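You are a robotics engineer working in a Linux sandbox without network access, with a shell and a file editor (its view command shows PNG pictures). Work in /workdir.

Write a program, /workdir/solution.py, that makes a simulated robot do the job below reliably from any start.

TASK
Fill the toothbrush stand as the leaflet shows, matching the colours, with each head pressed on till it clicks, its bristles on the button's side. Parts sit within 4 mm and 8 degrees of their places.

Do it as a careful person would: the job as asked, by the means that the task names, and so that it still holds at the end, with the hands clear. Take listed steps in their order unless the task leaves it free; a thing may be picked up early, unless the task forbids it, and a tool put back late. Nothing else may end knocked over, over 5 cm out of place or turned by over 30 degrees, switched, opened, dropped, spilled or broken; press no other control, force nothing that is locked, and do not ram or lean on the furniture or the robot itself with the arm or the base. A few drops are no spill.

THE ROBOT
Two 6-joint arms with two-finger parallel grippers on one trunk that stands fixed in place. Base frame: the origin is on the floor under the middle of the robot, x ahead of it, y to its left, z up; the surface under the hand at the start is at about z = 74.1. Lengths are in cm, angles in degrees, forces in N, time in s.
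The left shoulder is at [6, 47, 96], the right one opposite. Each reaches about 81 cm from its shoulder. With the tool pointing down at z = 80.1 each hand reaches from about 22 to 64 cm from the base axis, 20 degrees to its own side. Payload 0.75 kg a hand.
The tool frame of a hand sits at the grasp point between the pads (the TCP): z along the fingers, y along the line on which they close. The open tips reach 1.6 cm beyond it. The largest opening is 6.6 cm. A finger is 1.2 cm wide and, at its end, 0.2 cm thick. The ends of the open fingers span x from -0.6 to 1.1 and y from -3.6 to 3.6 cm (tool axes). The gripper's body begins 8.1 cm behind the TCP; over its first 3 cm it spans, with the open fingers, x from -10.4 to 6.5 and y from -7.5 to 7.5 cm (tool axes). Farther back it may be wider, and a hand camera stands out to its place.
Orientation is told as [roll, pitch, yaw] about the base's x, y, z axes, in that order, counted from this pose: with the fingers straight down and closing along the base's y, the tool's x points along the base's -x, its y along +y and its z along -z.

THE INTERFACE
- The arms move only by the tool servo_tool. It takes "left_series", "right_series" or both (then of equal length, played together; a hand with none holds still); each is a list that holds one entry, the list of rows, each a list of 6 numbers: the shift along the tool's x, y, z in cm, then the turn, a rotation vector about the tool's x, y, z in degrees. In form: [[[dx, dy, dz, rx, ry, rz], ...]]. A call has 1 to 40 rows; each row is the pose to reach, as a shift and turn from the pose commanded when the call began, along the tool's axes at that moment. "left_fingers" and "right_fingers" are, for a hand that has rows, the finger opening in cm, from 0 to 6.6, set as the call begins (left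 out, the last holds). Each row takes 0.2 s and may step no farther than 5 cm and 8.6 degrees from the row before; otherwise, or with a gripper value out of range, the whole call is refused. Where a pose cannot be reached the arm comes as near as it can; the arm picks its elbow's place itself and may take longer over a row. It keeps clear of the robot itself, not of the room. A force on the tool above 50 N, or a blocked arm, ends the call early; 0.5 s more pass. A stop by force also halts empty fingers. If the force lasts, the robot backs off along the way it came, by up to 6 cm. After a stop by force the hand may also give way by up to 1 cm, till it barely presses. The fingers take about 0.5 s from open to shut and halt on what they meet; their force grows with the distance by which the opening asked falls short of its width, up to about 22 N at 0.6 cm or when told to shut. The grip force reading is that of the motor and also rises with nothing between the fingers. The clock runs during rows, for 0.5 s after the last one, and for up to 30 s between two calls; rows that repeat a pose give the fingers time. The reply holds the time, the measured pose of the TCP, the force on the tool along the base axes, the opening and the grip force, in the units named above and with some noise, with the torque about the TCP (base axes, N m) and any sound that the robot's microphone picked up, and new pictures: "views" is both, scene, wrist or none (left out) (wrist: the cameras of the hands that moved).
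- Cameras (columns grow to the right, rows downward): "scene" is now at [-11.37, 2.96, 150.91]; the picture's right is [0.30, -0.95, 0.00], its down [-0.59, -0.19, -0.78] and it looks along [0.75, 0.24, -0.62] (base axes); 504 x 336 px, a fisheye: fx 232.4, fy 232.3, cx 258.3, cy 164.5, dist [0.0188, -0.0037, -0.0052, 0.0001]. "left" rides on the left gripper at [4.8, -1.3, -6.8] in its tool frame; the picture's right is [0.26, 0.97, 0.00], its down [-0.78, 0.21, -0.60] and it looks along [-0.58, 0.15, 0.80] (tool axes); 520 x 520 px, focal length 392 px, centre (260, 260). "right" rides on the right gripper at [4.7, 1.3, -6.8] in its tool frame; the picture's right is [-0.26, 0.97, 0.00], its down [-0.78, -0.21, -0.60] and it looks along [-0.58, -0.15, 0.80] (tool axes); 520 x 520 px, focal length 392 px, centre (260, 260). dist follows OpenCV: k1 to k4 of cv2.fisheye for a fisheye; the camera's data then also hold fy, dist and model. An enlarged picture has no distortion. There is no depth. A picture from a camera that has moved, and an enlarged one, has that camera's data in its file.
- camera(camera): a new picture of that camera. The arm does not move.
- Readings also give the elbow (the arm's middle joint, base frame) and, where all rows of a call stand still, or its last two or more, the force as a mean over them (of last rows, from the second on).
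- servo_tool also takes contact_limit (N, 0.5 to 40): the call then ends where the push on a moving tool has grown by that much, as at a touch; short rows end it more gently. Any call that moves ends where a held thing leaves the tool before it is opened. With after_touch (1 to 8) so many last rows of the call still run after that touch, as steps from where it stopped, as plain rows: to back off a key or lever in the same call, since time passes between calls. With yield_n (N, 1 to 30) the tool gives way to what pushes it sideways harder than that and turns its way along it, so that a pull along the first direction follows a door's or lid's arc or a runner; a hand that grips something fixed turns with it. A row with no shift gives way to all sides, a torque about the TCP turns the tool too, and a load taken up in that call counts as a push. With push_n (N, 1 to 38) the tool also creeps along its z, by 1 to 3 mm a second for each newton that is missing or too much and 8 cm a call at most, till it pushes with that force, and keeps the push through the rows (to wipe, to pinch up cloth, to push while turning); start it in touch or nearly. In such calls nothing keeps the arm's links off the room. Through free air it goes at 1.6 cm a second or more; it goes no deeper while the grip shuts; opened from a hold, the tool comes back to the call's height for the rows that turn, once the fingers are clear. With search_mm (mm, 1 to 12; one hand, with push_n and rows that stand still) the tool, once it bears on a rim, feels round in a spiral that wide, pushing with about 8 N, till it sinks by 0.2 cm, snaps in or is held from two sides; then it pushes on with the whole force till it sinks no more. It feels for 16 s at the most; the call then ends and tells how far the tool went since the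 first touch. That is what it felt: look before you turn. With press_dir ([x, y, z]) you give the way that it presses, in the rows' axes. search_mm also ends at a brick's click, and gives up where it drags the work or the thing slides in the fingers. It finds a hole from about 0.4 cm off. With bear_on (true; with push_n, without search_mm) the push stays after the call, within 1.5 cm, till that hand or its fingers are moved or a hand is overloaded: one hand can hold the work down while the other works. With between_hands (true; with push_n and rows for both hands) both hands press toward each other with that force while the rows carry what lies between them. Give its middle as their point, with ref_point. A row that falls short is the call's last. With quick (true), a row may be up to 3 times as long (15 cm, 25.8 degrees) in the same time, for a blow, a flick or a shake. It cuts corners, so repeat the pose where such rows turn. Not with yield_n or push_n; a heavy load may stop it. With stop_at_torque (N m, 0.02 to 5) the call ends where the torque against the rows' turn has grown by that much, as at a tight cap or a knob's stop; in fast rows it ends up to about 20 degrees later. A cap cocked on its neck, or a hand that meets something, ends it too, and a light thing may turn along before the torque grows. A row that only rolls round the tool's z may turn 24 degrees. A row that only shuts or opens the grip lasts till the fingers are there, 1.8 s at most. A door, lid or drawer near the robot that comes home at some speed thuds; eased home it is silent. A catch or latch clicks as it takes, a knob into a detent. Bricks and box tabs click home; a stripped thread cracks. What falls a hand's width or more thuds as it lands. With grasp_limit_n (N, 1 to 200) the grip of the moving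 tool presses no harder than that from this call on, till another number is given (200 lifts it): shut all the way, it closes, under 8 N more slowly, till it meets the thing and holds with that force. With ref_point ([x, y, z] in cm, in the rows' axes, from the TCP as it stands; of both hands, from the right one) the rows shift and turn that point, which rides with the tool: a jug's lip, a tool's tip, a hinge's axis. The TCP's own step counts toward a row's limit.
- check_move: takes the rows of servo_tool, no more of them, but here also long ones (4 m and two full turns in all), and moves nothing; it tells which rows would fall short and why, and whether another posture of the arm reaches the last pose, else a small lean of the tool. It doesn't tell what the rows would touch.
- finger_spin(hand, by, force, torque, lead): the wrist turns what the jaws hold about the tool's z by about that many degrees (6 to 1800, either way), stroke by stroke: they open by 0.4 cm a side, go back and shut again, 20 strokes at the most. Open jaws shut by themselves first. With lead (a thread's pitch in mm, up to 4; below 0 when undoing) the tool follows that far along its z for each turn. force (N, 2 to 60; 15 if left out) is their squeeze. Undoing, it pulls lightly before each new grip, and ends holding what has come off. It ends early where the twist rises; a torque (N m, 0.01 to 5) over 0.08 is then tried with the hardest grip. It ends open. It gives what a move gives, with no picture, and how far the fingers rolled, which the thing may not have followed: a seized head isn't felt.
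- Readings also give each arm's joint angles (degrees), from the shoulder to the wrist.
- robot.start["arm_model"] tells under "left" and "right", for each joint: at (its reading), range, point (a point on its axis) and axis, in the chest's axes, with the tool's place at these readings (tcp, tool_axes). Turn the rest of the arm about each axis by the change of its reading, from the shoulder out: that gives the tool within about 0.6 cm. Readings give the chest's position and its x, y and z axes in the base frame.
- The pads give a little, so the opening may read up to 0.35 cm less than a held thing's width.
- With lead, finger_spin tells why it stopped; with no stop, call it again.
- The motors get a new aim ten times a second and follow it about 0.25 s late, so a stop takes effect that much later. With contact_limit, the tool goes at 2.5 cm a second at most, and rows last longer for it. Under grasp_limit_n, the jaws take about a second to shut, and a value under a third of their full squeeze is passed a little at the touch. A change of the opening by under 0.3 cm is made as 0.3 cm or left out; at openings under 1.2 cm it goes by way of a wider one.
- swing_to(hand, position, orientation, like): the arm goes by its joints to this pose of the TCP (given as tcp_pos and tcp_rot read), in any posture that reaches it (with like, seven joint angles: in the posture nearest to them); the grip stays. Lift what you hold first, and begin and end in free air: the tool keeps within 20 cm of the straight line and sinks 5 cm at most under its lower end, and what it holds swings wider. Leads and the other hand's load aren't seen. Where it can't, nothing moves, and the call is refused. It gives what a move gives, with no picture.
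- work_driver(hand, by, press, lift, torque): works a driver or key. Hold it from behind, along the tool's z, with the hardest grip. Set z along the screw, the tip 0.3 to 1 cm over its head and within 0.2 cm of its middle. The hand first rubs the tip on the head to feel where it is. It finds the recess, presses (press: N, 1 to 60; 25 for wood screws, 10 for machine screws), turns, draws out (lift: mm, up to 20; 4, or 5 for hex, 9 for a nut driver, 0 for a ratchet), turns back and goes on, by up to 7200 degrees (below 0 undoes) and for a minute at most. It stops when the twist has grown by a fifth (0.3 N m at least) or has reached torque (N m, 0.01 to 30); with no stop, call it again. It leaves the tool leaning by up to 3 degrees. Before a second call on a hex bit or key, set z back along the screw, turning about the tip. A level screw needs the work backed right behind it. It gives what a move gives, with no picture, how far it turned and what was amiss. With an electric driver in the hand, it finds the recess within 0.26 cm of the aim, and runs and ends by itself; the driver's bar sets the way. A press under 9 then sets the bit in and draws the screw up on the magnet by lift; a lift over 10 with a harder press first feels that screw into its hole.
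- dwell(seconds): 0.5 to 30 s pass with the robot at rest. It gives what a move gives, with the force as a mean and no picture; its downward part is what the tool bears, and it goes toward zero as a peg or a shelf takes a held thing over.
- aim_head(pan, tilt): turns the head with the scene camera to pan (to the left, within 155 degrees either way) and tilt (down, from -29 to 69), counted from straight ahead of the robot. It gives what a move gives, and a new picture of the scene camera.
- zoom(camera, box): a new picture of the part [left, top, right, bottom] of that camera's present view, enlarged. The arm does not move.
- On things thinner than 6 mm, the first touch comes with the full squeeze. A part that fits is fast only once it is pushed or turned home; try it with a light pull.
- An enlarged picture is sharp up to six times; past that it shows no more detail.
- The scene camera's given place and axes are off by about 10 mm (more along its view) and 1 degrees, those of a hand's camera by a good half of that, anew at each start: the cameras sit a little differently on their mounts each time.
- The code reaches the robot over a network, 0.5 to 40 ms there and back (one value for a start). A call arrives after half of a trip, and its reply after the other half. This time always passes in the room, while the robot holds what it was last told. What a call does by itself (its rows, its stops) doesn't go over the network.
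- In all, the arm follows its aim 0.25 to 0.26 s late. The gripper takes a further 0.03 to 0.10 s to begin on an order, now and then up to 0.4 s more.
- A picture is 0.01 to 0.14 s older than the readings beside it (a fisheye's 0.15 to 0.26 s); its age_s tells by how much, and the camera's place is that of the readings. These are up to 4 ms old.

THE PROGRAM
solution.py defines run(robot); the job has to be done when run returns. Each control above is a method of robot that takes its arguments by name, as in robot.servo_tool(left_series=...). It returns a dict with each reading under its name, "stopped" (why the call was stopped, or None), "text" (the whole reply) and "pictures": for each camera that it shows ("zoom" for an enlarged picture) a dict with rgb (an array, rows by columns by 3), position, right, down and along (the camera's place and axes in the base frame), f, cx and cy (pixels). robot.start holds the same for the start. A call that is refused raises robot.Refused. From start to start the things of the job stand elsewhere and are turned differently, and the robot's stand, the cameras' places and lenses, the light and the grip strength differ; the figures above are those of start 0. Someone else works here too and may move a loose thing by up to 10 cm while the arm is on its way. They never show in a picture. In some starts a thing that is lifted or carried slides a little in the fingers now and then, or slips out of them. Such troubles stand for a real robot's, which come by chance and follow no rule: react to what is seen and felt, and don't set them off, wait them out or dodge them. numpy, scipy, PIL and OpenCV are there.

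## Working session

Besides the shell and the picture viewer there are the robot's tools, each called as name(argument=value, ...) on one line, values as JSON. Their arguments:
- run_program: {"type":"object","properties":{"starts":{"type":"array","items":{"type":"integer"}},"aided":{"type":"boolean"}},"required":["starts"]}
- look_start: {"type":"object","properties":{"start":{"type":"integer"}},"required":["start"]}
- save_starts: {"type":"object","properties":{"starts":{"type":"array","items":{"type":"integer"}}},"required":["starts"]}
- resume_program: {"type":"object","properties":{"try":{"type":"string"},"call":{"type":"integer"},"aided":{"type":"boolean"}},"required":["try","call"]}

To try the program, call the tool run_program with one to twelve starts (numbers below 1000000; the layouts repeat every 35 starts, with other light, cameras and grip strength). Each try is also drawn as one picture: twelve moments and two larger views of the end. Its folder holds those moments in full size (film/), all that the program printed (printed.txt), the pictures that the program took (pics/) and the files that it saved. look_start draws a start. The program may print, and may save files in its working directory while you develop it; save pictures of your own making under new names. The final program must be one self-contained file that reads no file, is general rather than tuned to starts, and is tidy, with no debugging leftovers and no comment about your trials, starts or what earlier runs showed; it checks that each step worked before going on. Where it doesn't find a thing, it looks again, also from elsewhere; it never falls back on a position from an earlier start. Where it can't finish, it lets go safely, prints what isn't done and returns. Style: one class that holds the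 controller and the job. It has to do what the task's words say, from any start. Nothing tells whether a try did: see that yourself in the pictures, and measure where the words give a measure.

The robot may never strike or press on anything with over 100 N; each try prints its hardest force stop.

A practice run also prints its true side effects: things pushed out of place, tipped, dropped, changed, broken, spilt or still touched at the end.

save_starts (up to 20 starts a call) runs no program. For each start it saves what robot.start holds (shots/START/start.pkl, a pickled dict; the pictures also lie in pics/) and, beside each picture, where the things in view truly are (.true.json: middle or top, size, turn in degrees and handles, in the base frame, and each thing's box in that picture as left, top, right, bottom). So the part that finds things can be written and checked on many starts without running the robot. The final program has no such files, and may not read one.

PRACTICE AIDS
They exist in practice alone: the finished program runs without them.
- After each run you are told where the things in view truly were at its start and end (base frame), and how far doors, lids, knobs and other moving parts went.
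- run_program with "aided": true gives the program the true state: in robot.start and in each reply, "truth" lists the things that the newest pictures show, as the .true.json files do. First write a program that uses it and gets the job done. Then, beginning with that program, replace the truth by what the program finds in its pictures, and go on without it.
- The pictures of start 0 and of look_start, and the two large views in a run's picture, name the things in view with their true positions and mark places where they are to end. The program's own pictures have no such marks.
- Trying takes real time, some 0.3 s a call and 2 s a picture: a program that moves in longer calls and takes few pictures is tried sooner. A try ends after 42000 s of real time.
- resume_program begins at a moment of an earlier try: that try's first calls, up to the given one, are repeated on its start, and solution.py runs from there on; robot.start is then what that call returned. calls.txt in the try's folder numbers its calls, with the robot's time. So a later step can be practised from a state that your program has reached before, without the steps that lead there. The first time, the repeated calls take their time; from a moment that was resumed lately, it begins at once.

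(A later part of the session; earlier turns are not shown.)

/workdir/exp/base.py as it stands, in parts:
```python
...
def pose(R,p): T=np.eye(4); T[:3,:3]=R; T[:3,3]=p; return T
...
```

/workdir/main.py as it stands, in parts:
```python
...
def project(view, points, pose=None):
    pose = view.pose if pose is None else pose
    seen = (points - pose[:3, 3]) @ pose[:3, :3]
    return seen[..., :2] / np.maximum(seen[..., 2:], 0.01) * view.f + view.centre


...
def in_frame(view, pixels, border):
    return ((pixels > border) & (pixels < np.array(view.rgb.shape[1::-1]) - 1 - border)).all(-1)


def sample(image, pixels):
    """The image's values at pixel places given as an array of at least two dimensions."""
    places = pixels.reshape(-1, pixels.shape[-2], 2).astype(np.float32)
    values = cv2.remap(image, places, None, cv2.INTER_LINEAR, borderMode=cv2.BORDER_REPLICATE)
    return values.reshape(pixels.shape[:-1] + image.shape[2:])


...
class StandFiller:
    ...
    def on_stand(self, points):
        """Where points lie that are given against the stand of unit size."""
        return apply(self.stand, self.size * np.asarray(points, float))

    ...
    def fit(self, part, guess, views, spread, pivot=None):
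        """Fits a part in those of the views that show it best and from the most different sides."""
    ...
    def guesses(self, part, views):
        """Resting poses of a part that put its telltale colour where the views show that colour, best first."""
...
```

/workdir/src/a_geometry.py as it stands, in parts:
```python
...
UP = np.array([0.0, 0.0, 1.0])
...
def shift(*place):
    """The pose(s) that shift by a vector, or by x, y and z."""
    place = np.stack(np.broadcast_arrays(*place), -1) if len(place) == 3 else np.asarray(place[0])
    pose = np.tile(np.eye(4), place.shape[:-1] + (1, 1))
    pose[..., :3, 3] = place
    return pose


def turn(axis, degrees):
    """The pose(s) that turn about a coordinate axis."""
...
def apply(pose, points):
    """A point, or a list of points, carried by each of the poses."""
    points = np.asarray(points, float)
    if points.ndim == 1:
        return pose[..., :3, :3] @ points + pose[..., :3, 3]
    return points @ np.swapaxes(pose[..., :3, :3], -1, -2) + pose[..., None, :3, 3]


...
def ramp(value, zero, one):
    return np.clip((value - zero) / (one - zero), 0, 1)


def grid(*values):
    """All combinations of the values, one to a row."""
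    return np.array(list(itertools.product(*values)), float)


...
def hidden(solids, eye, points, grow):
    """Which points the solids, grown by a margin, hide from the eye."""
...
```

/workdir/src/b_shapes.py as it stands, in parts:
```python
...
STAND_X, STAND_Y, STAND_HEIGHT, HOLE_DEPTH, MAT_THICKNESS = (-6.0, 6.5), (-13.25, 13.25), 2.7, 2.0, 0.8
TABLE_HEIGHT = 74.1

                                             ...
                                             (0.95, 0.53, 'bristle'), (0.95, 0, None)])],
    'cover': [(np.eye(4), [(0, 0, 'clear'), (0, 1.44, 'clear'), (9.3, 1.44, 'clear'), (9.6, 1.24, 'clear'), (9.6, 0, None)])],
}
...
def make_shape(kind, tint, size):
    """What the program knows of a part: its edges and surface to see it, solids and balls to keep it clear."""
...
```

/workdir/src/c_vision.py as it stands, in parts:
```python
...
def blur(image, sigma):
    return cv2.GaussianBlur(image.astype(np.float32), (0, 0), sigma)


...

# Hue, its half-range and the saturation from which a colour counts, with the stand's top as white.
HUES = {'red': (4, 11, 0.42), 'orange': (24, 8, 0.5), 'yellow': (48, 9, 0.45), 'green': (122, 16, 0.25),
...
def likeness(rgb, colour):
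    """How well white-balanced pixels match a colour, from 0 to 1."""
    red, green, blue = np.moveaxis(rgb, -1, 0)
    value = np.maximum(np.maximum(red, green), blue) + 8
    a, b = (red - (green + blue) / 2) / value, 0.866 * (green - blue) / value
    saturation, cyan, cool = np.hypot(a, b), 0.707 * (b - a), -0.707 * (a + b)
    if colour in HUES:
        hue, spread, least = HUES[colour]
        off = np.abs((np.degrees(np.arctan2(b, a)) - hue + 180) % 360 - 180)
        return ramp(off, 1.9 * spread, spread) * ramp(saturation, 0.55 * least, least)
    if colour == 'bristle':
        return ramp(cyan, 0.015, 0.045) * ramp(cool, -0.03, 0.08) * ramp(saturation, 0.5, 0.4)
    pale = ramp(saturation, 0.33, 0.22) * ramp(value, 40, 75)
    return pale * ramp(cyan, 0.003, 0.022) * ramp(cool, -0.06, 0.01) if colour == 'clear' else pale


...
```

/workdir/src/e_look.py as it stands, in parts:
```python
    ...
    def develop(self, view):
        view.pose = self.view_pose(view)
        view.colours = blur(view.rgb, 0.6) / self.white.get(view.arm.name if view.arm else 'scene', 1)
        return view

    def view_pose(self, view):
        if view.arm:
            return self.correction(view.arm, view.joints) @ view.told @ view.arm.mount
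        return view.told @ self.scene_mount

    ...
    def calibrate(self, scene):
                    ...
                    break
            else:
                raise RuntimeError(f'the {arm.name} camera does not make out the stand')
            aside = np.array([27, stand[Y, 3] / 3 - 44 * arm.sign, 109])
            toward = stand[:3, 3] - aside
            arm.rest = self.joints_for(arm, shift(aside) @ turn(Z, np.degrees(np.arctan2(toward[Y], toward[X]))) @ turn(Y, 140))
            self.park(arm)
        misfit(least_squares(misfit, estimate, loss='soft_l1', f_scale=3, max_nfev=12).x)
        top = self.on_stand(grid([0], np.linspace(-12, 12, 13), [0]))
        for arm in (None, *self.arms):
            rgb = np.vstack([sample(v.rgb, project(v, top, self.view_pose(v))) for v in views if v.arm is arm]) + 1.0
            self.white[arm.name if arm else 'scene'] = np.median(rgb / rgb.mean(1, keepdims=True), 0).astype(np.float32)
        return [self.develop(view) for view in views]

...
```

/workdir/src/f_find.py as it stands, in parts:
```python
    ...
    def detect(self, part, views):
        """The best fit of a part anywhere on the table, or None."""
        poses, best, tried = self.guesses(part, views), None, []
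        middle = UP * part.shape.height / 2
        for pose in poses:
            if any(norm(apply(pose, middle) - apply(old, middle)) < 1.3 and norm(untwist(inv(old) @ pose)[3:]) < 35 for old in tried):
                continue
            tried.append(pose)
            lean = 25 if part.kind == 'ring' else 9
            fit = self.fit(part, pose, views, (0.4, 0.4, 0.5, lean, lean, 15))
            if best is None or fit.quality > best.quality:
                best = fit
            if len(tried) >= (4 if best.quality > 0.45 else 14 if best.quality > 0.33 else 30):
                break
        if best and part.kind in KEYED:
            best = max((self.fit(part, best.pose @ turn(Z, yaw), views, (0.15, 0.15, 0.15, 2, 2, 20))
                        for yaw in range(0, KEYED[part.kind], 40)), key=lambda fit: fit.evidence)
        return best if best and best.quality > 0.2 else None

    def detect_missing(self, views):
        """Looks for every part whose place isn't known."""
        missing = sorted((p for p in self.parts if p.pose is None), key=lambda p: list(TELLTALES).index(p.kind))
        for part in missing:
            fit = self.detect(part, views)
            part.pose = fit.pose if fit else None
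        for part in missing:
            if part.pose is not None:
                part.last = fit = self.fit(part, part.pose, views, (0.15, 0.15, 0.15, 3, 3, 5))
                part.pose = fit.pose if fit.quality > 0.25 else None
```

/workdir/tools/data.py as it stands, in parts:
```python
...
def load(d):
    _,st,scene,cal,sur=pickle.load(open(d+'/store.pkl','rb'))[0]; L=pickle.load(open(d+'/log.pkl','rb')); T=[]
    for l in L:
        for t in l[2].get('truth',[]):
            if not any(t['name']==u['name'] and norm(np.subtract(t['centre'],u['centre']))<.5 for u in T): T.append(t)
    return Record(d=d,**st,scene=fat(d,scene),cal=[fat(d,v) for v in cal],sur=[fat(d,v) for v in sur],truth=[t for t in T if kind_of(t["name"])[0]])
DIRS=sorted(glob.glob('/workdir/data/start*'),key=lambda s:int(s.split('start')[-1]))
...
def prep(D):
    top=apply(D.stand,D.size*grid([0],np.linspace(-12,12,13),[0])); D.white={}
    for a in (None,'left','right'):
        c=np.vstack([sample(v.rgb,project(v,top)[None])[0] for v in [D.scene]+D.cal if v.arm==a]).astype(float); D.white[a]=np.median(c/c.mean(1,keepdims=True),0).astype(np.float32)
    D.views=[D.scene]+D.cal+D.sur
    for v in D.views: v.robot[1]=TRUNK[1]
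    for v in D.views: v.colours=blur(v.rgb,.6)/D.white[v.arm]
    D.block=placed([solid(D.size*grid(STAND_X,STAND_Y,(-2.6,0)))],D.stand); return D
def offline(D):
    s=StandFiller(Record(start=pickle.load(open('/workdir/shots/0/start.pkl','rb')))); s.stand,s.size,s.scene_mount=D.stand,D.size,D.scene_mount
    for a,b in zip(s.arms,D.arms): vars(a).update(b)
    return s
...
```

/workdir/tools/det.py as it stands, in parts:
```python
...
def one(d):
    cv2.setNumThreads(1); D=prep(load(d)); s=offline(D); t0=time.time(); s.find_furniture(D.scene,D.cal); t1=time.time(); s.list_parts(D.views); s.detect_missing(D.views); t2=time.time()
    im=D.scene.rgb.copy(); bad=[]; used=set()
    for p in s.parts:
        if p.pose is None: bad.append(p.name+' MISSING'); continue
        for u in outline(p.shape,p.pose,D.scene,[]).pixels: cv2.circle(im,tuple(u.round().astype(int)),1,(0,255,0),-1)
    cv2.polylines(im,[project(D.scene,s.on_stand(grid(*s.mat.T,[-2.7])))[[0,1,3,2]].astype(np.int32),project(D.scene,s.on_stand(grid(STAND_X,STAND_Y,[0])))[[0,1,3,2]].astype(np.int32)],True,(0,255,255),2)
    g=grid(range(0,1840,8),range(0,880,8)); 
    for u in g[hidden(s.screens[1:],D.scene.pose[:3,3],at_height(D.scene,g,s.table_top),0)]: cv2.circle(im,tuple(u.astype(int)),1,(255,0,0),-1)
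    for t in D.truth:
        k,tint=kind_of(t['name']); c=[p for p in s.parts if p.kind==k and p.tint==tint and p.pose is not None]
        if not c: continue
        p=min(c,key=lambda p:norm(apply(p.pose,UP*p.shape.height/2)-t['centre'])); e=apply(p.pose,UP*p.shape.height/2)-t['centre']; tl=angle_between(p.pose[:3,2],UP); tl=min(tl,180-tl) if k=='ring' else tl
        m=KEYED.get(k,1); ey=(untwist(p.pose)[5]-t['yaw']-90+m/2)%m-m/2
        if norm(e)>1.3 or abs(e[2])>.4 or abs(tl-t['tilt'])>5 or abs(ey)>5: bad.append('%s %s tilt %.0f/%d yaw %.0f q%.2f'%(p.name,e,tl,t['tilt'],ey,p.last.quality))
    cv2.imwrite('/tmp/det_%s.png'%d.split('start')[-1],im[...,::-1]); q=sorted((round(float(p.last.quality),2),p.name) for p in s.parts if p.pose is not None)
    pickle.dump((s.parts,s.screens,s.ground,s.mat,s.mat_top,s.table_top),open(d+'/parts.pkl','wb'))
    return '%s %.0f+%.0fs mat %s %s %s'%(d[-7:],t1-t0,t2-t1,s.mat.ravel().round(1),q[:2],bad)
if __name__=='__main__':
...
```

View /tmp/a.png

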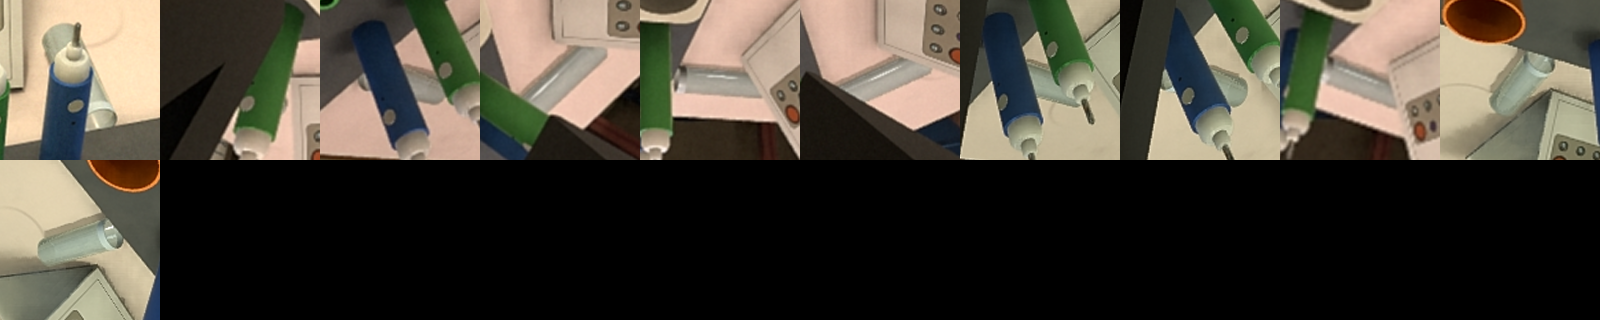

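```bash
cd /workdir && export OMP_NUM_THREADS=1 OPENBLAS_NUM_THREADS=1; cat > /tmp/t.py <<'EOF'
import sys; sys.path.insert(0,'/workdir/tools')
from data import *
def cc(rgb):
    r,g,b=rgb.T; v=rgb.max(1)+8; a=(r-(g+b)/2)/v; b=.866*(g-b)/v; return (np.median(np.c_[.707*(b-a),-.707*(a+b),v/1000],0)*1000).round().astype(int).tolist()
for i,T in ((11,shift(66.95,-13.7,74.45)@turn(Z,13)@turn(Y,90)@shift(0,0,-4.45)),):
    d=DIRS[i]; D=prep(load(d)); s=offline(D); s.parts,s.screens,s.ground,s.mat,s.mat_top,s.table_top=pickle.load(open(d+'/parts.pkl','rb'))
    p=[p for p in s.parts if p.pose is None][0]; G=s.guesses(p,D.views); print(len(G),[k for k,g in enumerate(G) if norm(apply(g,UP*4.4)-apply(T,UP*4.4))<1.5][:9])
    for U in (T,T@shift(0,0,8.9)@turn(X,180)):
        f=s.fit(p,U,D.views,(.4,.4,.5,9,9,15)); print(f.edges,f.colours,f.seen,apply(f.pose,UP*4.45))
for d in DIRS:
    D=prep(load(d)); s=offline(D); s.parts,s.screens,s.ground,s.mat,s.mat_top,s.table_top=pickle.load(open(d+'/parts.pkl','rb')); out=[]
    for arm in (None,'left','right'):
      for P in (s.on_stand(grid([-9,-10],range(-12,12),[-2.7])),s.on_stand(grid([s.mat[0,0]-2.5,s.mat[1,0]+3],range(-30,30,2),[-3.5])),np.vstack([apply(p.pose,np.outer(range(2,9),UP)) for p in s.parts if p.kind=='cover' and p.pose is not None])):
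        out.append(cc(np.vstack([sample(v.colours,project(v,P))[in_frame(v,project(v,P),3)&~hidden(v.robot+s.screens,v.pose[:3,3],P,0)] for v in D.views if v.arm==arm])))
    print(d[-7:],'mat',out[::3],'table',out[1::3],'cover',out[2::3])
EOF
python3 /tmp/t.py | tr -d ','
```

```text
103 [0 1 2 3 4 5 6 7 8]
0.2738697135179706 0.7108506080845557 4.595744680851063 [ 66.99 -13.65  74.45]
0.2703016241418675 0.6948930398081926 4.553191489361701 [ 66.74 -13.71  74.44]
/start0 mat [[5 60 84] [-2 57 82] [1 54 72]] table [[-48 -15 213] [-44 -11 199] [-47 -22 187]] cover [[41 94 170] [39 66 120] [35 162 188]]
/start1 mat [[3 44 93] [3 65 83] [1 60 74]] table [[37 -92 221] [39 -89 189] [37 -85 189]] cover [[34 90 139] [44 106 132] [29 134 148]]
/start2 mat [[-29 -34 112] [-3 70 96] [-7 56 92]] table [[6 -41 237] [-42 -56 203] [-38 -62 206]] cover [[6 -42 143] [31 42 121] [32 125 187]]
/start3 mat [[-6 50 90] [0 69 82] [-6 63 83]] table [[33 -58 178] [39 -38 165] [38 -58 163]] cover [[34 85 129] [42 65 119] [32 167 161]]
/start4 mat [[-22 1 103] [-11 53 89] [0 73 76]] table [[16 -47 236] [26 -65 210] [28 -74 178]] cover [[22 45 166] [37 88 146] [32 123 134]]
/start5 mat [[-12 68 96] [1 76 78] [6 69 78]] table [[21 -31 208] [24 -22 172] [30 -40 176]] cover [[34 125 143] [46 101 113] [42 176 134]]
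/start6 mat [[-49 -11 112] [-2 56 89] [-1 65 79]] table [[-12 54 273] [-37 0 225] [-42 0 218]] cover [[-7 0 197] [30 67 126] [34 147 237]]
/start7 mat [[-8 57 63] [-8 61 70] [-5 34 44]] table [[4 -83 127] [2 -74 135] [3 -83 101]] cover [[47 107 109] [45 65 87] [36 160 115]]
/start8 mat [[0 41 77] [4 68 72] [1 66 63]] table [[23 -79 194] [29 -100 179] [31 -105 160]] cover [[35 79 118] [43 72 106] [39 144 123]]
/start9 mat [[-13 37 87] [-7 57 83] [-11 47 76]] table [[25 -157 215] [24 -127 213] [26 -141 197]] cover [[32 96 166] [39 48 131] [43 226 203]]
start10 mat [[-4 43 82] [11 88 80] [7 67 81]] table [[-6 -27 202] [3 -27 167] [0 -32 195]] cover [[46 112 139] [56 45 103] [53 188 188]]
start11 mat [[-19 54 98] [-3 68 89] [-7 65 86]] table [[-62 -1 234] [-62 4 209] [-58 -8 200]] cover [[20 92 148] [29 88 139] [26 141 149]]
```

```bash
cd /workdir && python3 - <<'EOF'
p='src/b_shapes.py'; s=open(p).read()
s=s.replace("""[(0, 0, 'clear'), (0, 1.44, 'clear'), (9.3, 1.44, 'clear'), (9.6, 1.24, 'clear'), (9.6, 0, None)])],""","""[(0.8, 1.27, 'cuff'), (0, 1.27, 'cuff'), (0, 1.47, 'cuff'), (0.8, 1.47, 'clear'),
                           (0.85, 1.43, 'clear'), (9.3, 1.43, 'clear'), (9.6, 1.24, 'clear'), (9.6, 0, None)])],""")
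s=s.replace("TABLE_HEIGHT = 74.1","TABLE_HEIGHT, MAT_COLOUR = 74.1, np.array([0.97, 0.988, 1.042])")
open(p,'w').write(s)
p='src/c_vision.py'; s=open(p).read()
s=s.replace("return pale * ramp(cyan, 0.003, 0.022) * ramp(cool, -0.06, 0.01) if colour == 'clear' else pale","return pale * ramp(cyan, 0, 0.022) * ramp(cool, -0.04, 0.03) if colour in ('clear', 'cuff') else pale")
s=s.replace(", with the stand's top as white","")
open(p,'w').write(s)
p='src/e_look.py'; s=open(p).read()
a=s.index("        top = self.on_stand(grid([0], np.linspace(-12"); b=s.index("        return [self.develop(view) for view in views]")
s=s[:a]+"""        mat = self.on_stand(grid((-8.5, -10), range(-12, 13), [-STAND_HEIGHT]))
        for arm in (None, *self.arms):
            places = [(v, project(v, mat, self.view_pose(v))) for v in views if v.arm is arm]
            rgb = np.vstack([sample(blur(v.rgb, 2), pixels)[in_frame(v, pixels, 0)] for v, pixels in places]) + 1
            self.white[arm.name if arm else 'scene'] = np.float32(np.median(rgb / rgb.mean(1, keepdims=True), 0) / MAT_COLOUR)
"""+s[b:]
open(p,'w').write(s)
p='tools/data.py'; s=open(p).read()
a=s.index("    top=apply(D.stand"); b=s.index("    D.views=[D.scene]")
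s=s[:a]+"""    top=apply(D.stand,D.size*grid((-8.5,-10),range(-12,13),[-2.7])); D.white={}
    for a in (None,'left','right'):
        c=np.vstack([sample(blur(v.rgb,2),project(v,top))[in_frame(v,project(v,top),0)] for v in [D.scene]+D.cal if v.arm==a])+1; D.white[a]=np.float32(np.median(c/c.mean(1,keepdims=True),0)/MAT_COLOUR)
"""+s[b:]
open(p,'w').write(s)
p='src/f_find.py'; s=open(p).read()
s=s.replace("best.quality > 0.2 else","best.quality > 0.02 else").replace("fit.quality > 0.25 else","fit.quality > 0.1 else")
open(p,'w').write(s)
p='tools/det.py'; s=open(p).read()
s=s.replace("    return '%s %.0f","""    ex=[]
    for k,tint in (('cover',None),('head',None),('ring','blue'),('ring','yellow'),('ring','pink'),('tube',None)):
        f=s.detect(Record(kind=k,tint=tint,shape=make_shape(k,tint,s.size)),D.views)
        if f and f.quality>.06: ex.append('%s%s %.2f*%.2f s%.1f'%(k,(tint or ' ')[0],f.edges,f.colours,f.seen))
    for p in s.parts:
        if p.kind=='cover' and p.pose is not None and p.pose[2,2]<.5: ex.append('lying dir %s ev %s'%((inv(s.stand)@p.pose)[0,2:],[round(s.fit(p,U,D.views,(.3,.3,.3,3,3,5)).evidence) for U in (p.pose,p.pose@shift(0,0,p.shape.height)@turn(X,180))]))
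    return '%s %.0fs %s %s FALSE %s'%(d[-7:],t2-t1,q[:2],bad,ex)
    return '%s %.0f""")
open(p,'w').write(s)
EOF
./make.sh collect; export OMP_NUM_THREADS=1 OPENBLAS_NUM_THREADS=1; python3 tools/det.py | tr -d "',"
```

```text
/start0 28s [(0.36 cover) (0.37 cover)] [] FALSE [head  0.39*0.99 s2.2 ringp 0.35*0.94 s1.1]
/start1 27s [(0.28 floss) (0.39 yellow ring)] [] FALSE [tube  0.21*0.61 s4.7 lying dir [ -1.   -14.62] ev [116 91]]
/start2 32s [(0.29 cover) (0.35 cover)] [] FALSE [cover  0.21*0.51 s4.8 head  0.36*0.79 s3.5 ringy 0.13*0.61 s2.0 tube  0.17*0.38 s1.7]
/start3 26s [(0.36 cover) (0.36 yellow ring)] [] FALSE [cover  0.17*0.41 s4.3 head  0.17*0.38 s5.6 ringy 0.12*0.59 s5.2 tube  0.20*0.55 s5.4]
/start4 28s [(0.38 floss) (0.42 pink ring)] [] FALSE [cover  0.21*0.68 s4.1 head  0.20*0.89 s2.5]
/start5 28s [(0.36 floss) (0.41 cover)] [] FALSE [head  0.14*0.63 s5.5 ringy 0.13*0.56 s3.0 lying dir [ -1.   -16.12] ev [149 116]]
/start6 34s [(0.28 pink handle) (0.28 pink ring)] [] FALSE [head  0.30*0.83 s2.4 ringp 0.17*0.94 s1.5]
/start7 29s [(0.35 cover) (0.37 cover)] [] FALSE [head  0.18*0.45 s1.7 ringy 0.19*0.72 s4.0 tube  0.25*0.49 s2.9]
/start8 25s [(0.45 cover) (0.46 cover)] [] FALSE [ringy 0.34*0.93 s1.7]
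/start9 26s [(0.36 cover) (0.42 pink handle)] [] FALSE [cover  0.19*0.46 s4.4 head  0.14*0.83 s6.0 ringy 0.19*0.95 s2.0 tube  0.28*0.40 s5.2 lying dir [ -1.   -15.22] ev [128 103]]
start10 28s [(0.26 floss) (0.33 cover)] [] FALSE [cover  0.11*0.59 s4.8 head  0.27*0.71 s5.1 ringy 0.12*0.58 s5.0]
start11 27s [(0.3 cover) (0.41 cover)] [] FALSE [head  0.15*0.66 s4.6 tube  0.15*0.48 s5.3 lying dir [1.   7.38] ev [30 17]]
```

```bash
cd /workdir && ls -la . src tools data | head -100 && wc -l src/* && cat make.sh
```

```text
.:
total 172
drwxr-xr-x 10 agent agent  4096 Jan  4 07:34 .
drwxr-xr-x 22 root  root   4096 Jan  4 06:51 ..
drwxr-xr-x 14 agent agent  4096 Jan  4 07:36 data
drwxr-xr-x  2 agent agent  4096 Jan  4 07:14 exp
-rw-r--r--  1 agent agent 60460 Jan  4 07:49 main.py
-rwxr-xr-x  1 agent agent   189 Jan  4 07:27 make.sh
drwxr-xr-x  2 agent agent  4096 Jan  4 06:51 pics
drwxr-xr-x 29 agent agent  4096 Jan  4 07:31 runs
drwxr-xr-x 21 agent agent  4096 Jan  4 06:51 shots
-rw-r--r--  1 agent agent 63062 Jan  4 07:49 solution.py
drwxr-xr-x  2 agent agent  4096 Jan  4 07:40 src
drwxr-xr-x  3 agent agent  4096 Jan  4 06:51 start0
drwxr-xr-x  2 agent agent  4096 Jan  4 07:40 tools

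data:
total 176
drwxr-xr-x 14 agent agent   4096 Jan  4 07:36 .
drwxr-xr-x 10 agent agent   4096 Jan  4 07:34 ..
-rw-r--r--  1 agent agent 119718 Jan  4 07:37 fits.pkl
drwxr-xr-x  3 agent agent   4096 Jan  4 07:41 start0
drwxr-xr-x  3 agent agent   4096 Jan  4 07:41 start1
drwxr-xr-x  3 agent agent   4096 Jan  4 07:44 start10
drwxr-xr-x  3 agent agent   4096 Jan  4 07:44 start11
drwxr-xr-x  3 agent agent   4096 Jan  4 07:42 start2
drwxr-xr-x  3 agent agent   4096 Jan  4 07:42 start3
drwxr-xr-x  3 agent agent   4096 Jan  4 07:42 start4
drwxr-xr-x  3 agent agent   4096 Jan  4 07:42 start5
drwxr-xr-x  3 agent agent   4096 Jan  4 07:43 start6
drwxr-xr-x  3 agent agent   4096 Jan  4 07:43 start7
drwxr-xr-x  3 agent agent   4096 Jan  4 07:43 start8
drwxr-xr-x  3 agent agent   4096 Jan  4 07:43 start9

src:
total 84
drwxr-xr-x  2 agent agent  4096 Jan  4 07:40 .
drwxr-xr-x 10 agent agent  4096 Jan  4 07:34 ..
-rw-r--r--  1 agent agent  7951 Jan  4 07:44 a_geometry.py
-rw-r--r--  1 agent agent  7743 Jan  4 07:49 b_shapes.py
-rw-r--r--  1 agent agent 15723 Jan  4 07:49 c_vision.py
-rw-r--r--  1 agent agent  8384 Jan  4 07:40 d_motion.py
-rw-r--r--  1 agent agent 13085 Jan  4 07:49 e_look.py
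-rw-r--r--  1 agent agent  7574 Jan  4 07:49 f_find.py
-rw-r--r--  1 agent agent  1696 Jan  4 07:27 z_dev.py
-rw-r--r--  1 agent agent   906 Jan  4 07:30 zz_collect.py

tools:
total 40
drwxr-xr-x  2 agent agent 4096 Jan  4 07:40 .
drwxr-xr-x 10 agent agent 4096 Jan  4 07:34 ..
-rw-r--r--  1 agent agent 1064 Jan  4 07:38 close.py
-rw-r--r--  1 agent agent 3055 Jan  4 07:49 data.py
-rw-r--r--  1 agent agent 2704 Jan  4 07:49 det.py
-rw-r--r--  1 agent agent 4204 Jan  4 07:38 dims.py
-rw-r--r--  1 agent agent  756 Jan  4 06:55 mont.py
-rw-r--r--  1 agent agent  554 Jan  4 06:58 mosaic.py
-rw-r--r--  1 agent agent  656 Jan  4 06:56 stats.py
  180 src/a_geometry.py
  111 src/b_shapes.py
  281 src/c_vision.py
  169 src/d_motion.py
  214 src/e_look.py
  118 src/f_find.py
   25 src/z_dev.py
   15 src/zz_collect.py
 1113 total
#!/bin/bash
cd /workdir; cat src/[a-y]_*.py > main.py
if [ -n "$1" ]; then cat main.py src/z_dev.py src/zz_$1.py > solution.py; else cp main.py solution.py; fi
python3 -c "import solution"
```

```bash
cd /workdir && cat src/a_geometry.py src/b_shapes.py
```

```text
"""Fills the toothbrush stand as its leaflet shows.

The stand's eight holes serve as a target to calibrate both arms and all cameras.  Each part
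is found by its colours, located by fitting its outline in several pictures, carried along a
planned path (by way of the mat where it needs another grip or the other hand), measured
again in the fingers, set into its place and checked there.

Lengths are in cm, angles in degrees.  A pose is a 4 x 4 matrix.  A part's z runs up its axis
from its foot; the button of a handle and the bristles of a head point along its -x.  The
stand's origin is the middle of its top, with x to its back and y to its left.
"""
import heapq
import itertools
from types import SimpleNamespace as Record

import cv2
import numpy as np
from numpy.linalg import inv, norm
from scipy.optimize import least_squares
from scipy.spatial import ConvexHull
from scipy.spatial.transform import Rotation

X, Y, Z = 0, 1, 2
UP = np.array([0.0, 0.0, 1.0])


# ---------------------------------------------------------------------------- geometry

def shift(*place):
    """The pose(s) that shift by a vector, or by x, y and z."""
    place = np.stack(np.broadcast_arrays(*place), -1) if len(place) == 3 else np.asarray(place[0])
    pose = np.tile(np.eye(4), place.shape[:-1] + (1, 1))
    pose[..., :3, 3] = place
    return pose


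def turn(axis, degrees):
    """The pose(s) that turn about a coordinate axis."""
    angle, i, j = np.radians(degrees), (axis + 1) % 3, (axis + 2) % 3
    pose = np.tile(np.eye(4), np.shape(angle) + (1, 1))
    pose[..., i, i] = pose[..., j, j] = np.cos(angle)
    pose[..., j, i], pose[..., i, j] = np.sin(angle), -np.sin(angle)
    return pose


def twist(step):
    """The pose of a shift and a rotation vector."""
    pose = shift(step[:3])
    pose[:3, :3] = Rotation.from_rotvec(step[3:6], degrees=True).as_matrix()
    return pose


def untwist(pose):
    return np.r_[pose[:3, 3], Rotation.from_matrix(pose[:3, :3]).as_rotvec(degrees=True)]


def apply(pose, points):
    """A point, or a list of points, carried by each of the poses."""
    points = np.asarray(points, float)
    if points.ndim == 1:
        return pose[..., :3, :3] @ points + pose[..., :3, 3]
    return points @ np.swapaxes(pose[..., :3, :3], -1, -2) + pose[..., None, :3, 3]


def unit(vector):
    return vector / (norm(vector, axis=-1, keepdims=True) + 1e-12)


def angle_between(a, b):
    return np.degrees(np.arccos(np.clip((unit(a) * unit(b)).sum(-1), -1, 1)))


def ramp(value, zero, one):
    return np.clip((value - zero) / (one - zero), 0, 1)


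def grid(*values):
    """All combinations of the values, one to a row."""
    return np.array(list(itertools.product(*values)), float)


def joined(rows, *names):
    """A record of named arrays, each put together from one column of the rows."""
    return Record(**{name: np.concatenate(column) for name, column in zip(names, zip(*rows))})


def solid(*points):
    """The convex hull of the points, as planes and a bounding ball."""
    points = np.vstack(points)
    middle = (points.min(0) + points.max(0)) / 2
    planes = np.unique(ConvexHull(points).equations.round(4), axis=0)
    return Record(planes=planes, middle=middle, radius=norm(points - middle, axis=1).max())


def placed(solids, pose):
    back = inv(pose)
    return [Record(planes=s.planes @ back, middle=apply(pose, s.middle), radius=s.radius) for s in solids]


def gap(solids, points, limit):
    """How far each point is from the nearest solid, up to its limit."""
    limit = np.broadcast_to(limit, points.shape[:-1]).ravel()
    flat = points.reshape(-1, 3)
    least, square = limit.astype(float), (flat ** 2).sum(1)
    for s in solids:
        near = np.flatnonzero(square - flat @ (2 * s.middle) + s.middle @ s.middle < (s.radius + limit) ** 2)
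        if len(near):
            least[near] = np.minimum(least[near], (s.planes[:, :3] @ flat[near].T + s.planes[:, 3:]).max(0))
    return least.reshape(points.shape[:-1])


def hidden(solids, eye, points, grow):
    """Which points the solids, grown by a margin, hide from the eye."""
    covered, away = np.zeros(len(points), bool), np.array([s.middle for s in solids]).reshape(-1, 3) - eye
    radii = np.array([s.radius + 2 * abs(grow) for s in solids])
    in_line = (away @ unit(points - eye).T) ** 2 > ((away ** 2).sum(1) - radii ** 2)[:, None]
    for n in np.flatnonzero(in_line.any(1)):
        at_eye = (solids[n].planes @ np.r_[eye, 1] - grow)[:, None]
        fall = solids[n].planes[:, :3] @ (eye - points[in_line[n]]).T + 1e-9
        covered[in_line[n]] |= np.where(fall > 0, at_eye / fall, 0).max(0) < np.where(fall < 0, at_eye / fall, 1).min(0)
    return covered


# ---------------------------------------------------------------------------- the arms

SHOULDER = np.array([6.0, -47.0, 96.0])
UPPER_ARM, FOREARM, HAND = np.array([5.955, 0.0, 30.0]), 30.0, 19.98
JOINT_RANGE = np.array([[-100, -70, 22, -150, 12, -160], [125, 66, 160, 150, 120, 160]], float)
WIDEST, FINGERTIP = 6.6, 1.6


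def links(sign, joints):
    """Poses of the upper arm, the forearm and the tool, seen from the shoulder."""
    q = np.moveaxis(joints, -1, 0)
    upper = turn(Z, sign * q[0]) @ turn(Y, q[1])
    fore = upper @ shift(UPPER_ARM) @ turn(Y, q[2])
    tool = fore @ shift(0, 0, FOREARM) @ turn(Z, sign * q[3]) @ turn(Y, q[4]) @ turn(Z, sign * q[5])
    return upper, fore, tool @ shift(0, 0, HAND)


def solve_joints(sign, tool):
    """Joints for tool pose(s) seen from the shoulder; out of reach, the elbow comes out of range."""
    wrist = tool[..., :3, 3] - HAND * tool[..., :3, 2]
    upper, kink = norm(UPPER_ARM), np.arctan2(UPPER_ARM[X], UPPER_ARM[Z])
    bend = np.arccos(np.clip(((wrist ** 2).sum(-1) - upper ** 2 - FOREARM ** 2) / (2 * upper * FOREARM), -1, 1))
    lean = np.arctan2(np.hypot(wrist[..., X], wrist[..., Y]), wrist[..., Z])
    lean = lean - np.arctan2(FOREARM * np.sin(bend), upper + FOREARM * np.cos(bend))
    swing = np.arctan2(wrist[..., Y], wrist[..., X])
    rest = turn(Y, -np.degrees(lean + bend)) @ turn(Z, -np.degrees(swing)) @ tool
    return np.degrees(np.stack([
        sign * swing, lean - kink, bend + kink, sign * np.arctan2(rest[..., 1, 2], rest[..., 0, 2]),
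        np.arccos(np.clip(rest[..., 2, 2], -1, 1)), sign * np.arctan2(rest[..., 2, 1], -rest[..., 2, 0])], -1))


def joint_room(joints):
    """Degrees left to the nearest end of a joint's range."""
    return np.minimum(joints - JOINT_RANGE[0], JOINT_RANGE[1] - joints).min(-1)


def hand_balls(opening):
    """Balls (x, y, z, radius) in tool axes that fill the gripper."""
    balls = []
    for z in (1.45, 1.0, 0.4, -0.3, -1.2, -2.3, -3.8, -5.8):
        half_width, radius = np.interp(z, (-5, FINGERTIP), (2.9, 0.6)), np.interp(z, (-5, -2, 0, 1.6), (1.3, .75, .35, .1))
        balls += [(x * (half_width - radius), y * (opening / 2 + radius), z, radius) for x in (-1, 0, 1) for y in (-1, 1)]
    rail = grid((-1.9, 1.2), np.linspace(-6.3, 6.3, 6), [-8.9], [2.1])
    cameras = np.vstack([grid([5.1], (-1.5, 1.5), [-8.4], [1.9]), grid((-9.4, -5.5), [0], [-11.8], [3.4])])
    return np.vstack([balls, rail, cameras, grid([-0.6], [0], (-12.5, -16, -20), [4.2])])


FINGERS = [[solid(grid((-.6, .6), (0, .2 * y), [FINGERTIP]), grid((-2.6, 2.9), (.45 * y, 2.5 * y), (-5, -7.5)))]
           for y in (-1, 1)]
HAND_BODY = [solid(grid((-3.3, 2.6), (-7.5, 7.5), (-10.3, -7.8))), solid(grid((-11.6, -3), (-2.3, 2.3), (-14, -9.5))),
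             solid(grid((-4.2, 2.5), (-3.5, 3.5), (-22, -10)))]
HAND_CAMERA = [solid(grid((2.5, 6.5), (-2.8, 2.8), (-9.6, -7.2)))]
LIMB = [solid(grid((-3, 3), (-3.5, 3.5), (-2, 32)))]
LIMB_BALLS = grid([0], [0], np.arange(0, 30, 4.0), [4.0])
TRUNK = [solid(grid((-25, 17), (-65, 65), (0, 83.5))), solid(grid((-25, -4), (-15, 15), (0, 125)))] + [
    solid(apply(shift(SHOULDER * (1, sign, 1)) @ turn(Z, np.arange(0, 360, 30)), grid([12], [0], (-15, -2))).reshape(-1, 3))
    for sign in (-1, 1)]


# ---------------------------------------------------------------------------- the things

# x, y and radius of the stand's holes: the front row, then the back row, each from the left.
HOLES = np.array([[-2.95, 9.6, 1.54], [-2.95, 3.2, 1.54], [-2.95, -3.2, 1.54], [-2.95, -9.6, 1.54],
                  [2.95, 9.6, 1.69], [2.95, 3.2, 1.93], [2.95, -3.2, 1.53], [2.95, -9.6, 2.53]])
STAND_X, STAND_Y, STAND_HEIGHT, HOLE_DEPTH, MAT_THICKNESS = (-6.0, 6.5), (-13.25, 13.25), 2.7, 2.0, 0.8
TABLE_HEIGHT, MAT_COLOUR = 74.1, np.array([0.97, 0.988, 1.042])


def hole_rims(grow=0.0):
    """32 points round each hole of a stand of unit size."""
    circle = turn(Z, np.arange(32) * 360 / 32)[:, :3, 0]
    return (HOLES[:, None] * (1, 1, 0) + (HOLES[:, None, 2:] + grow) * circle).reshape(-1, 3)


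# Each kind of part at unit size, as turned bodies.  A body lists, from its foot up, a height, a
# radius (or half-widths along x and y) and the colour up to the next entry.
SIDEWAYS = turn(Y, -90)
BODIES = {
    'tube': [(np.eye(4), [(0, 0, 'red'), (0, 1.5, 'red'), (0.15, 1.57, 'red'), (2.2, 1.57, 'red'), (2.2, 1.45, 'white'),
                          (4.5, (1.46, 1.58), 'white'), (8.5, (0.97, 1.9), 'white'), (11.8, (0.2, 2.15), 'white'),
                          (12.8, (0.08, 2.2), 'white'), (12.8, 0, None)])],
    'floss': [(np.eye(4), [(0, 0, 'teal'), (0, 1.73, 'teal'), (0.15, 1.82, 'teal'), (3.55, 1.82, 'white'),
                           (4.53, 1.82, 'white'), (4.8, 1.53, 'white'), (4.8, 0, None)])],
    'timer': [(np.eye(4), [(0, 0, 'purple'), (0, 1.35, 'purple'), (0.15, 1.42, 'purple'), (1.1, 1.42, 'purple'),
                           (1.1, 1.28, 'glass'), (6.9, 1.28, 'purple'), (6.9, 1.42, 'purple'), (7.85, 1.42, 'purple'),
                           (8.0, 1.35, 'purple'), (8.0, 0, None)])],
    'mug': [(np.eye(4), [(0, 0, 'orange'), (0, 2.3, 'orange'), (0.15, 2.38, 'orange'), (2.2, 2.38, 'orange'),
                         (7.5, 2.74, 'orange'), (7.5, 2.51, 'orange'), (0.4, 2.2, 'orange'), (0.4, 0, None)])],
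    'handle': [(np.eye(4), [(0, 0, 'tint'), (0, 1.26, 'tint'), (0.2, 1.43, 'tint'), (10.6, 1.43, 'tint'),
                            (10.6, 1.17, 'white'), (11.65, 1.17, 'white'), (12.0, 0.93, 'white'), (12.0, 0.52, 'white'),
                            (12.78, 0.52, 'white'), (12.98, 0.4, 'white'), (12.98, 0.2, 'metal'), (14.6, 0.2, 'metal'),
                            (14.8, 0.08, 'metal'), (14.8, 0, None)]),
               (shift(0, 0, 8.8) @ SIDEWAYS, [(1.36, 0, 'button'), (1.36, 0.52, 'button'), (1.48, 0.52, 'button'),
                                              (1.48, 0, None)])],
    'ring': [(np.eye(4), [(0.45, 0.57, 'tint'), (0, 0.57, 'tint'), (0, 0.89, 'tint'), (0.9, 0.89, 'tint'),
                          (0.9, 0.57, 'tint'), (0.45, 0.57, None)])],
    'head': [(np.eye(4), [(0, 0, 'white'), (0, 0.74, 'white'), (1.0, 0.74, 'white'), (4.95, 0.37, 'white'),
                          (5.8, 0.33, 'white'), (5.8, 0, None)]),
             (shift(0, 0, 6.24) @ SIDEWAYS, [(-0.29, 0, 'white'), (-0.29, 0.55, 'white'), (0.23, 0.55, 'bristle'),
                                             (0.95, 0.53, 'bristle'), (0.95, 0, None)])],
    'cover': [(np.eye(4), [(0.8, 1.27, 'cuff'), (0, 1.27, 'cuff'), (0, 1.47, 'cuff'), (0.8, 1.47, 'clear'),
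                           (0.85, 1.43, 'clear'), (9.3, 1.43, 'clear'), (9.6, 1.24, 'clear'), (9.6, 0, None)])],
}
SPLIT_HEIGHTS = {'handle': (10.6, 12.0, 12.98), 'tube': (2.2,)}

# The colour by which a kind is looked for, places (x, z) inside that colour, and the radius of its patch.
TELLTALES = {'handle': ('tint', [(0, 1.5), (0, 5), (0, 9)], 1.4), 'mug': ('orange', [(0, 2), (0, 5.5)], 2.4),
             'timer': ('purple', [(0, 0.6), (0, 7.4)], 1.2), 'floss': ('teal', [(0, 1.3)], 1.6),
             'tube': ('red', [(0, 0.8)], 1.4), 'head': ('bristle', [(-0.6, 6.24)], 0.5),
             'cover': ('clear', [(0, 1.2), (0, 3.6), (0, 6), (0, 8.4)], 1.4), 'ring': ('tint', [(0, 0.45)], 0.9)}


def turned_body(pose, sections, size):
    """The mesh of a turned body: its rings of corners, its edges and points of its surface."""
    circle = turn(Z, np.arange(32) * 360 / 32)[:, :3, 0]
    rings = np.array([size * apply(pose, circle * np.r_[np.broadcast_to(r, 2) + 1e-3, 0] + z * UP) for z, r, _ in sections])
    onward, colours = np.roll(rings, -1, 1), [colour for _, _, colour in sections]
    middles = (rings + onward) / 2
    normals = unit(np.cross(onward[:-1] - rings[1:], onward[1:] - rings[:-1]))
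    slopes, edges, faces = unit(np.diff(middles, axis=0)), [], []
    for i, band in enumerate(np.diff(rings, axis=0)):
        count = int(norm(band[0]) / 0.3) + 1
        for share in (np.arange(count) + 0.5) / count:
            edges.append((rings[i] + share * band, band / count, onward[i] - rings[i], np.roll(normals[i], 1, 0), normals[i],
                          [colours[i]] * 32, [colours[i]] * 32))
            area = norm(band, axis=1) / count * norm((onward - rings)[i:i + 2].mean(0), axis=1)
            faces.append((middles[i] + share * (middles[i + 1] - middles[i]), normals[i], area, [colours[i]] * 32))
        if i:
            edges.append((middles[i], onward[i] - rings[i], slopes[i - 1] + slopes[i], normals[i - 1], normals[i],
                          [colours[i - 1]] * 32, [colours[i]] * 32))
    return rings, edges, faces


def make_shape(kind, tint, size):
    """What the program knows of a part: its edges and surface to see it, solids and balls to keep it clear."""
    edges, faces, solids, corners = [], [], [], []
    for pose, sections in BODIES[kind]:
        sections = [(z, r, tint if colour == 'tint' else colour) for z, r, colour in sections]
        rings, more_edges, more_faces = turned_body(pose, sections, size)
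        heights = [z for z, _, _ in sections]
        cuts = [heights.index(z) + 1 for z in SPLIT_HEIGHTS.get(kind, ()) if z in heights]
        solids += [solid(*piece[:, ::2]) for piece in np.split(rings, cuts)]
        edges, faces, corners = edges + more_edges, faces + more_faces, corners + list(rings[:, ::2])
    edges = joined(edges, 'at', 'along', 'across', 'normal', 'next_normal', 'colour', 'next_colour')
    edges.convex = ((edges.next_normal - edges.normal) * edges.across).sum(1) > 0
    edges.seam = edges.colour != edges.next_colour
    faces, corners = joined(faces, 'at', 'normal', 'area', 'colour'), np.vstack(corners)
    height, radii = corners[:, Z].max(), norm(faces.at[:, :2], axis=1)
    balls = [(*apply(turn(Z, angle), [radii[np.abs(faces.at[:, Z] - z) < 1].max() - 0.3, 0, z]), 0.3)
             for z in np.linspace(0.3, height - 0.3, int(height / 2) + 2) for angle in range(0, 360, 45)]
    return Record(kind=kind, height=height, radius=radii.max(), edges=edges, faces=faces, corners=corners,
                  solids=solids, balls=np.array(balls))


def ways_to_rest(shape):
    """The poses in which a part stands or lies on the level z = 0, in all headings."""
    headings = turn(Z, np.arange(0, 360, 15))
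    standing = {'head': headings[::2], 'tube': headings[:12:2]}.get(shape.kind, headings[:1])
    lean = {'tube': 97, 'mug': 87, 'head': 92}.get(shape.kind, 90)
    lying = [headings @ turn(Y, lean) @ turn(Z, roll) for roll in ((-60, 60) if shape.kind == 'head' else (0,))]
    poses = np.concatenate([standing, lying[0][:12:2]] if shape.kind == 'ring' else [standing, *lying])
    return shift(0, 0, -apply(poses, shape.corners)[..., Z].min(1)) @ poses


# The turn after which a kind that isn't round looks the same again.
KEYED = {'tube': 180, 'handle': 360, 'head': 360}
# The stretch of table (least and greatest x and y) that is searched, and the width of its cells.
AREA, CELL = np.array([[15.0, -58.0], [83.0, 58.0]]), 0.4
```

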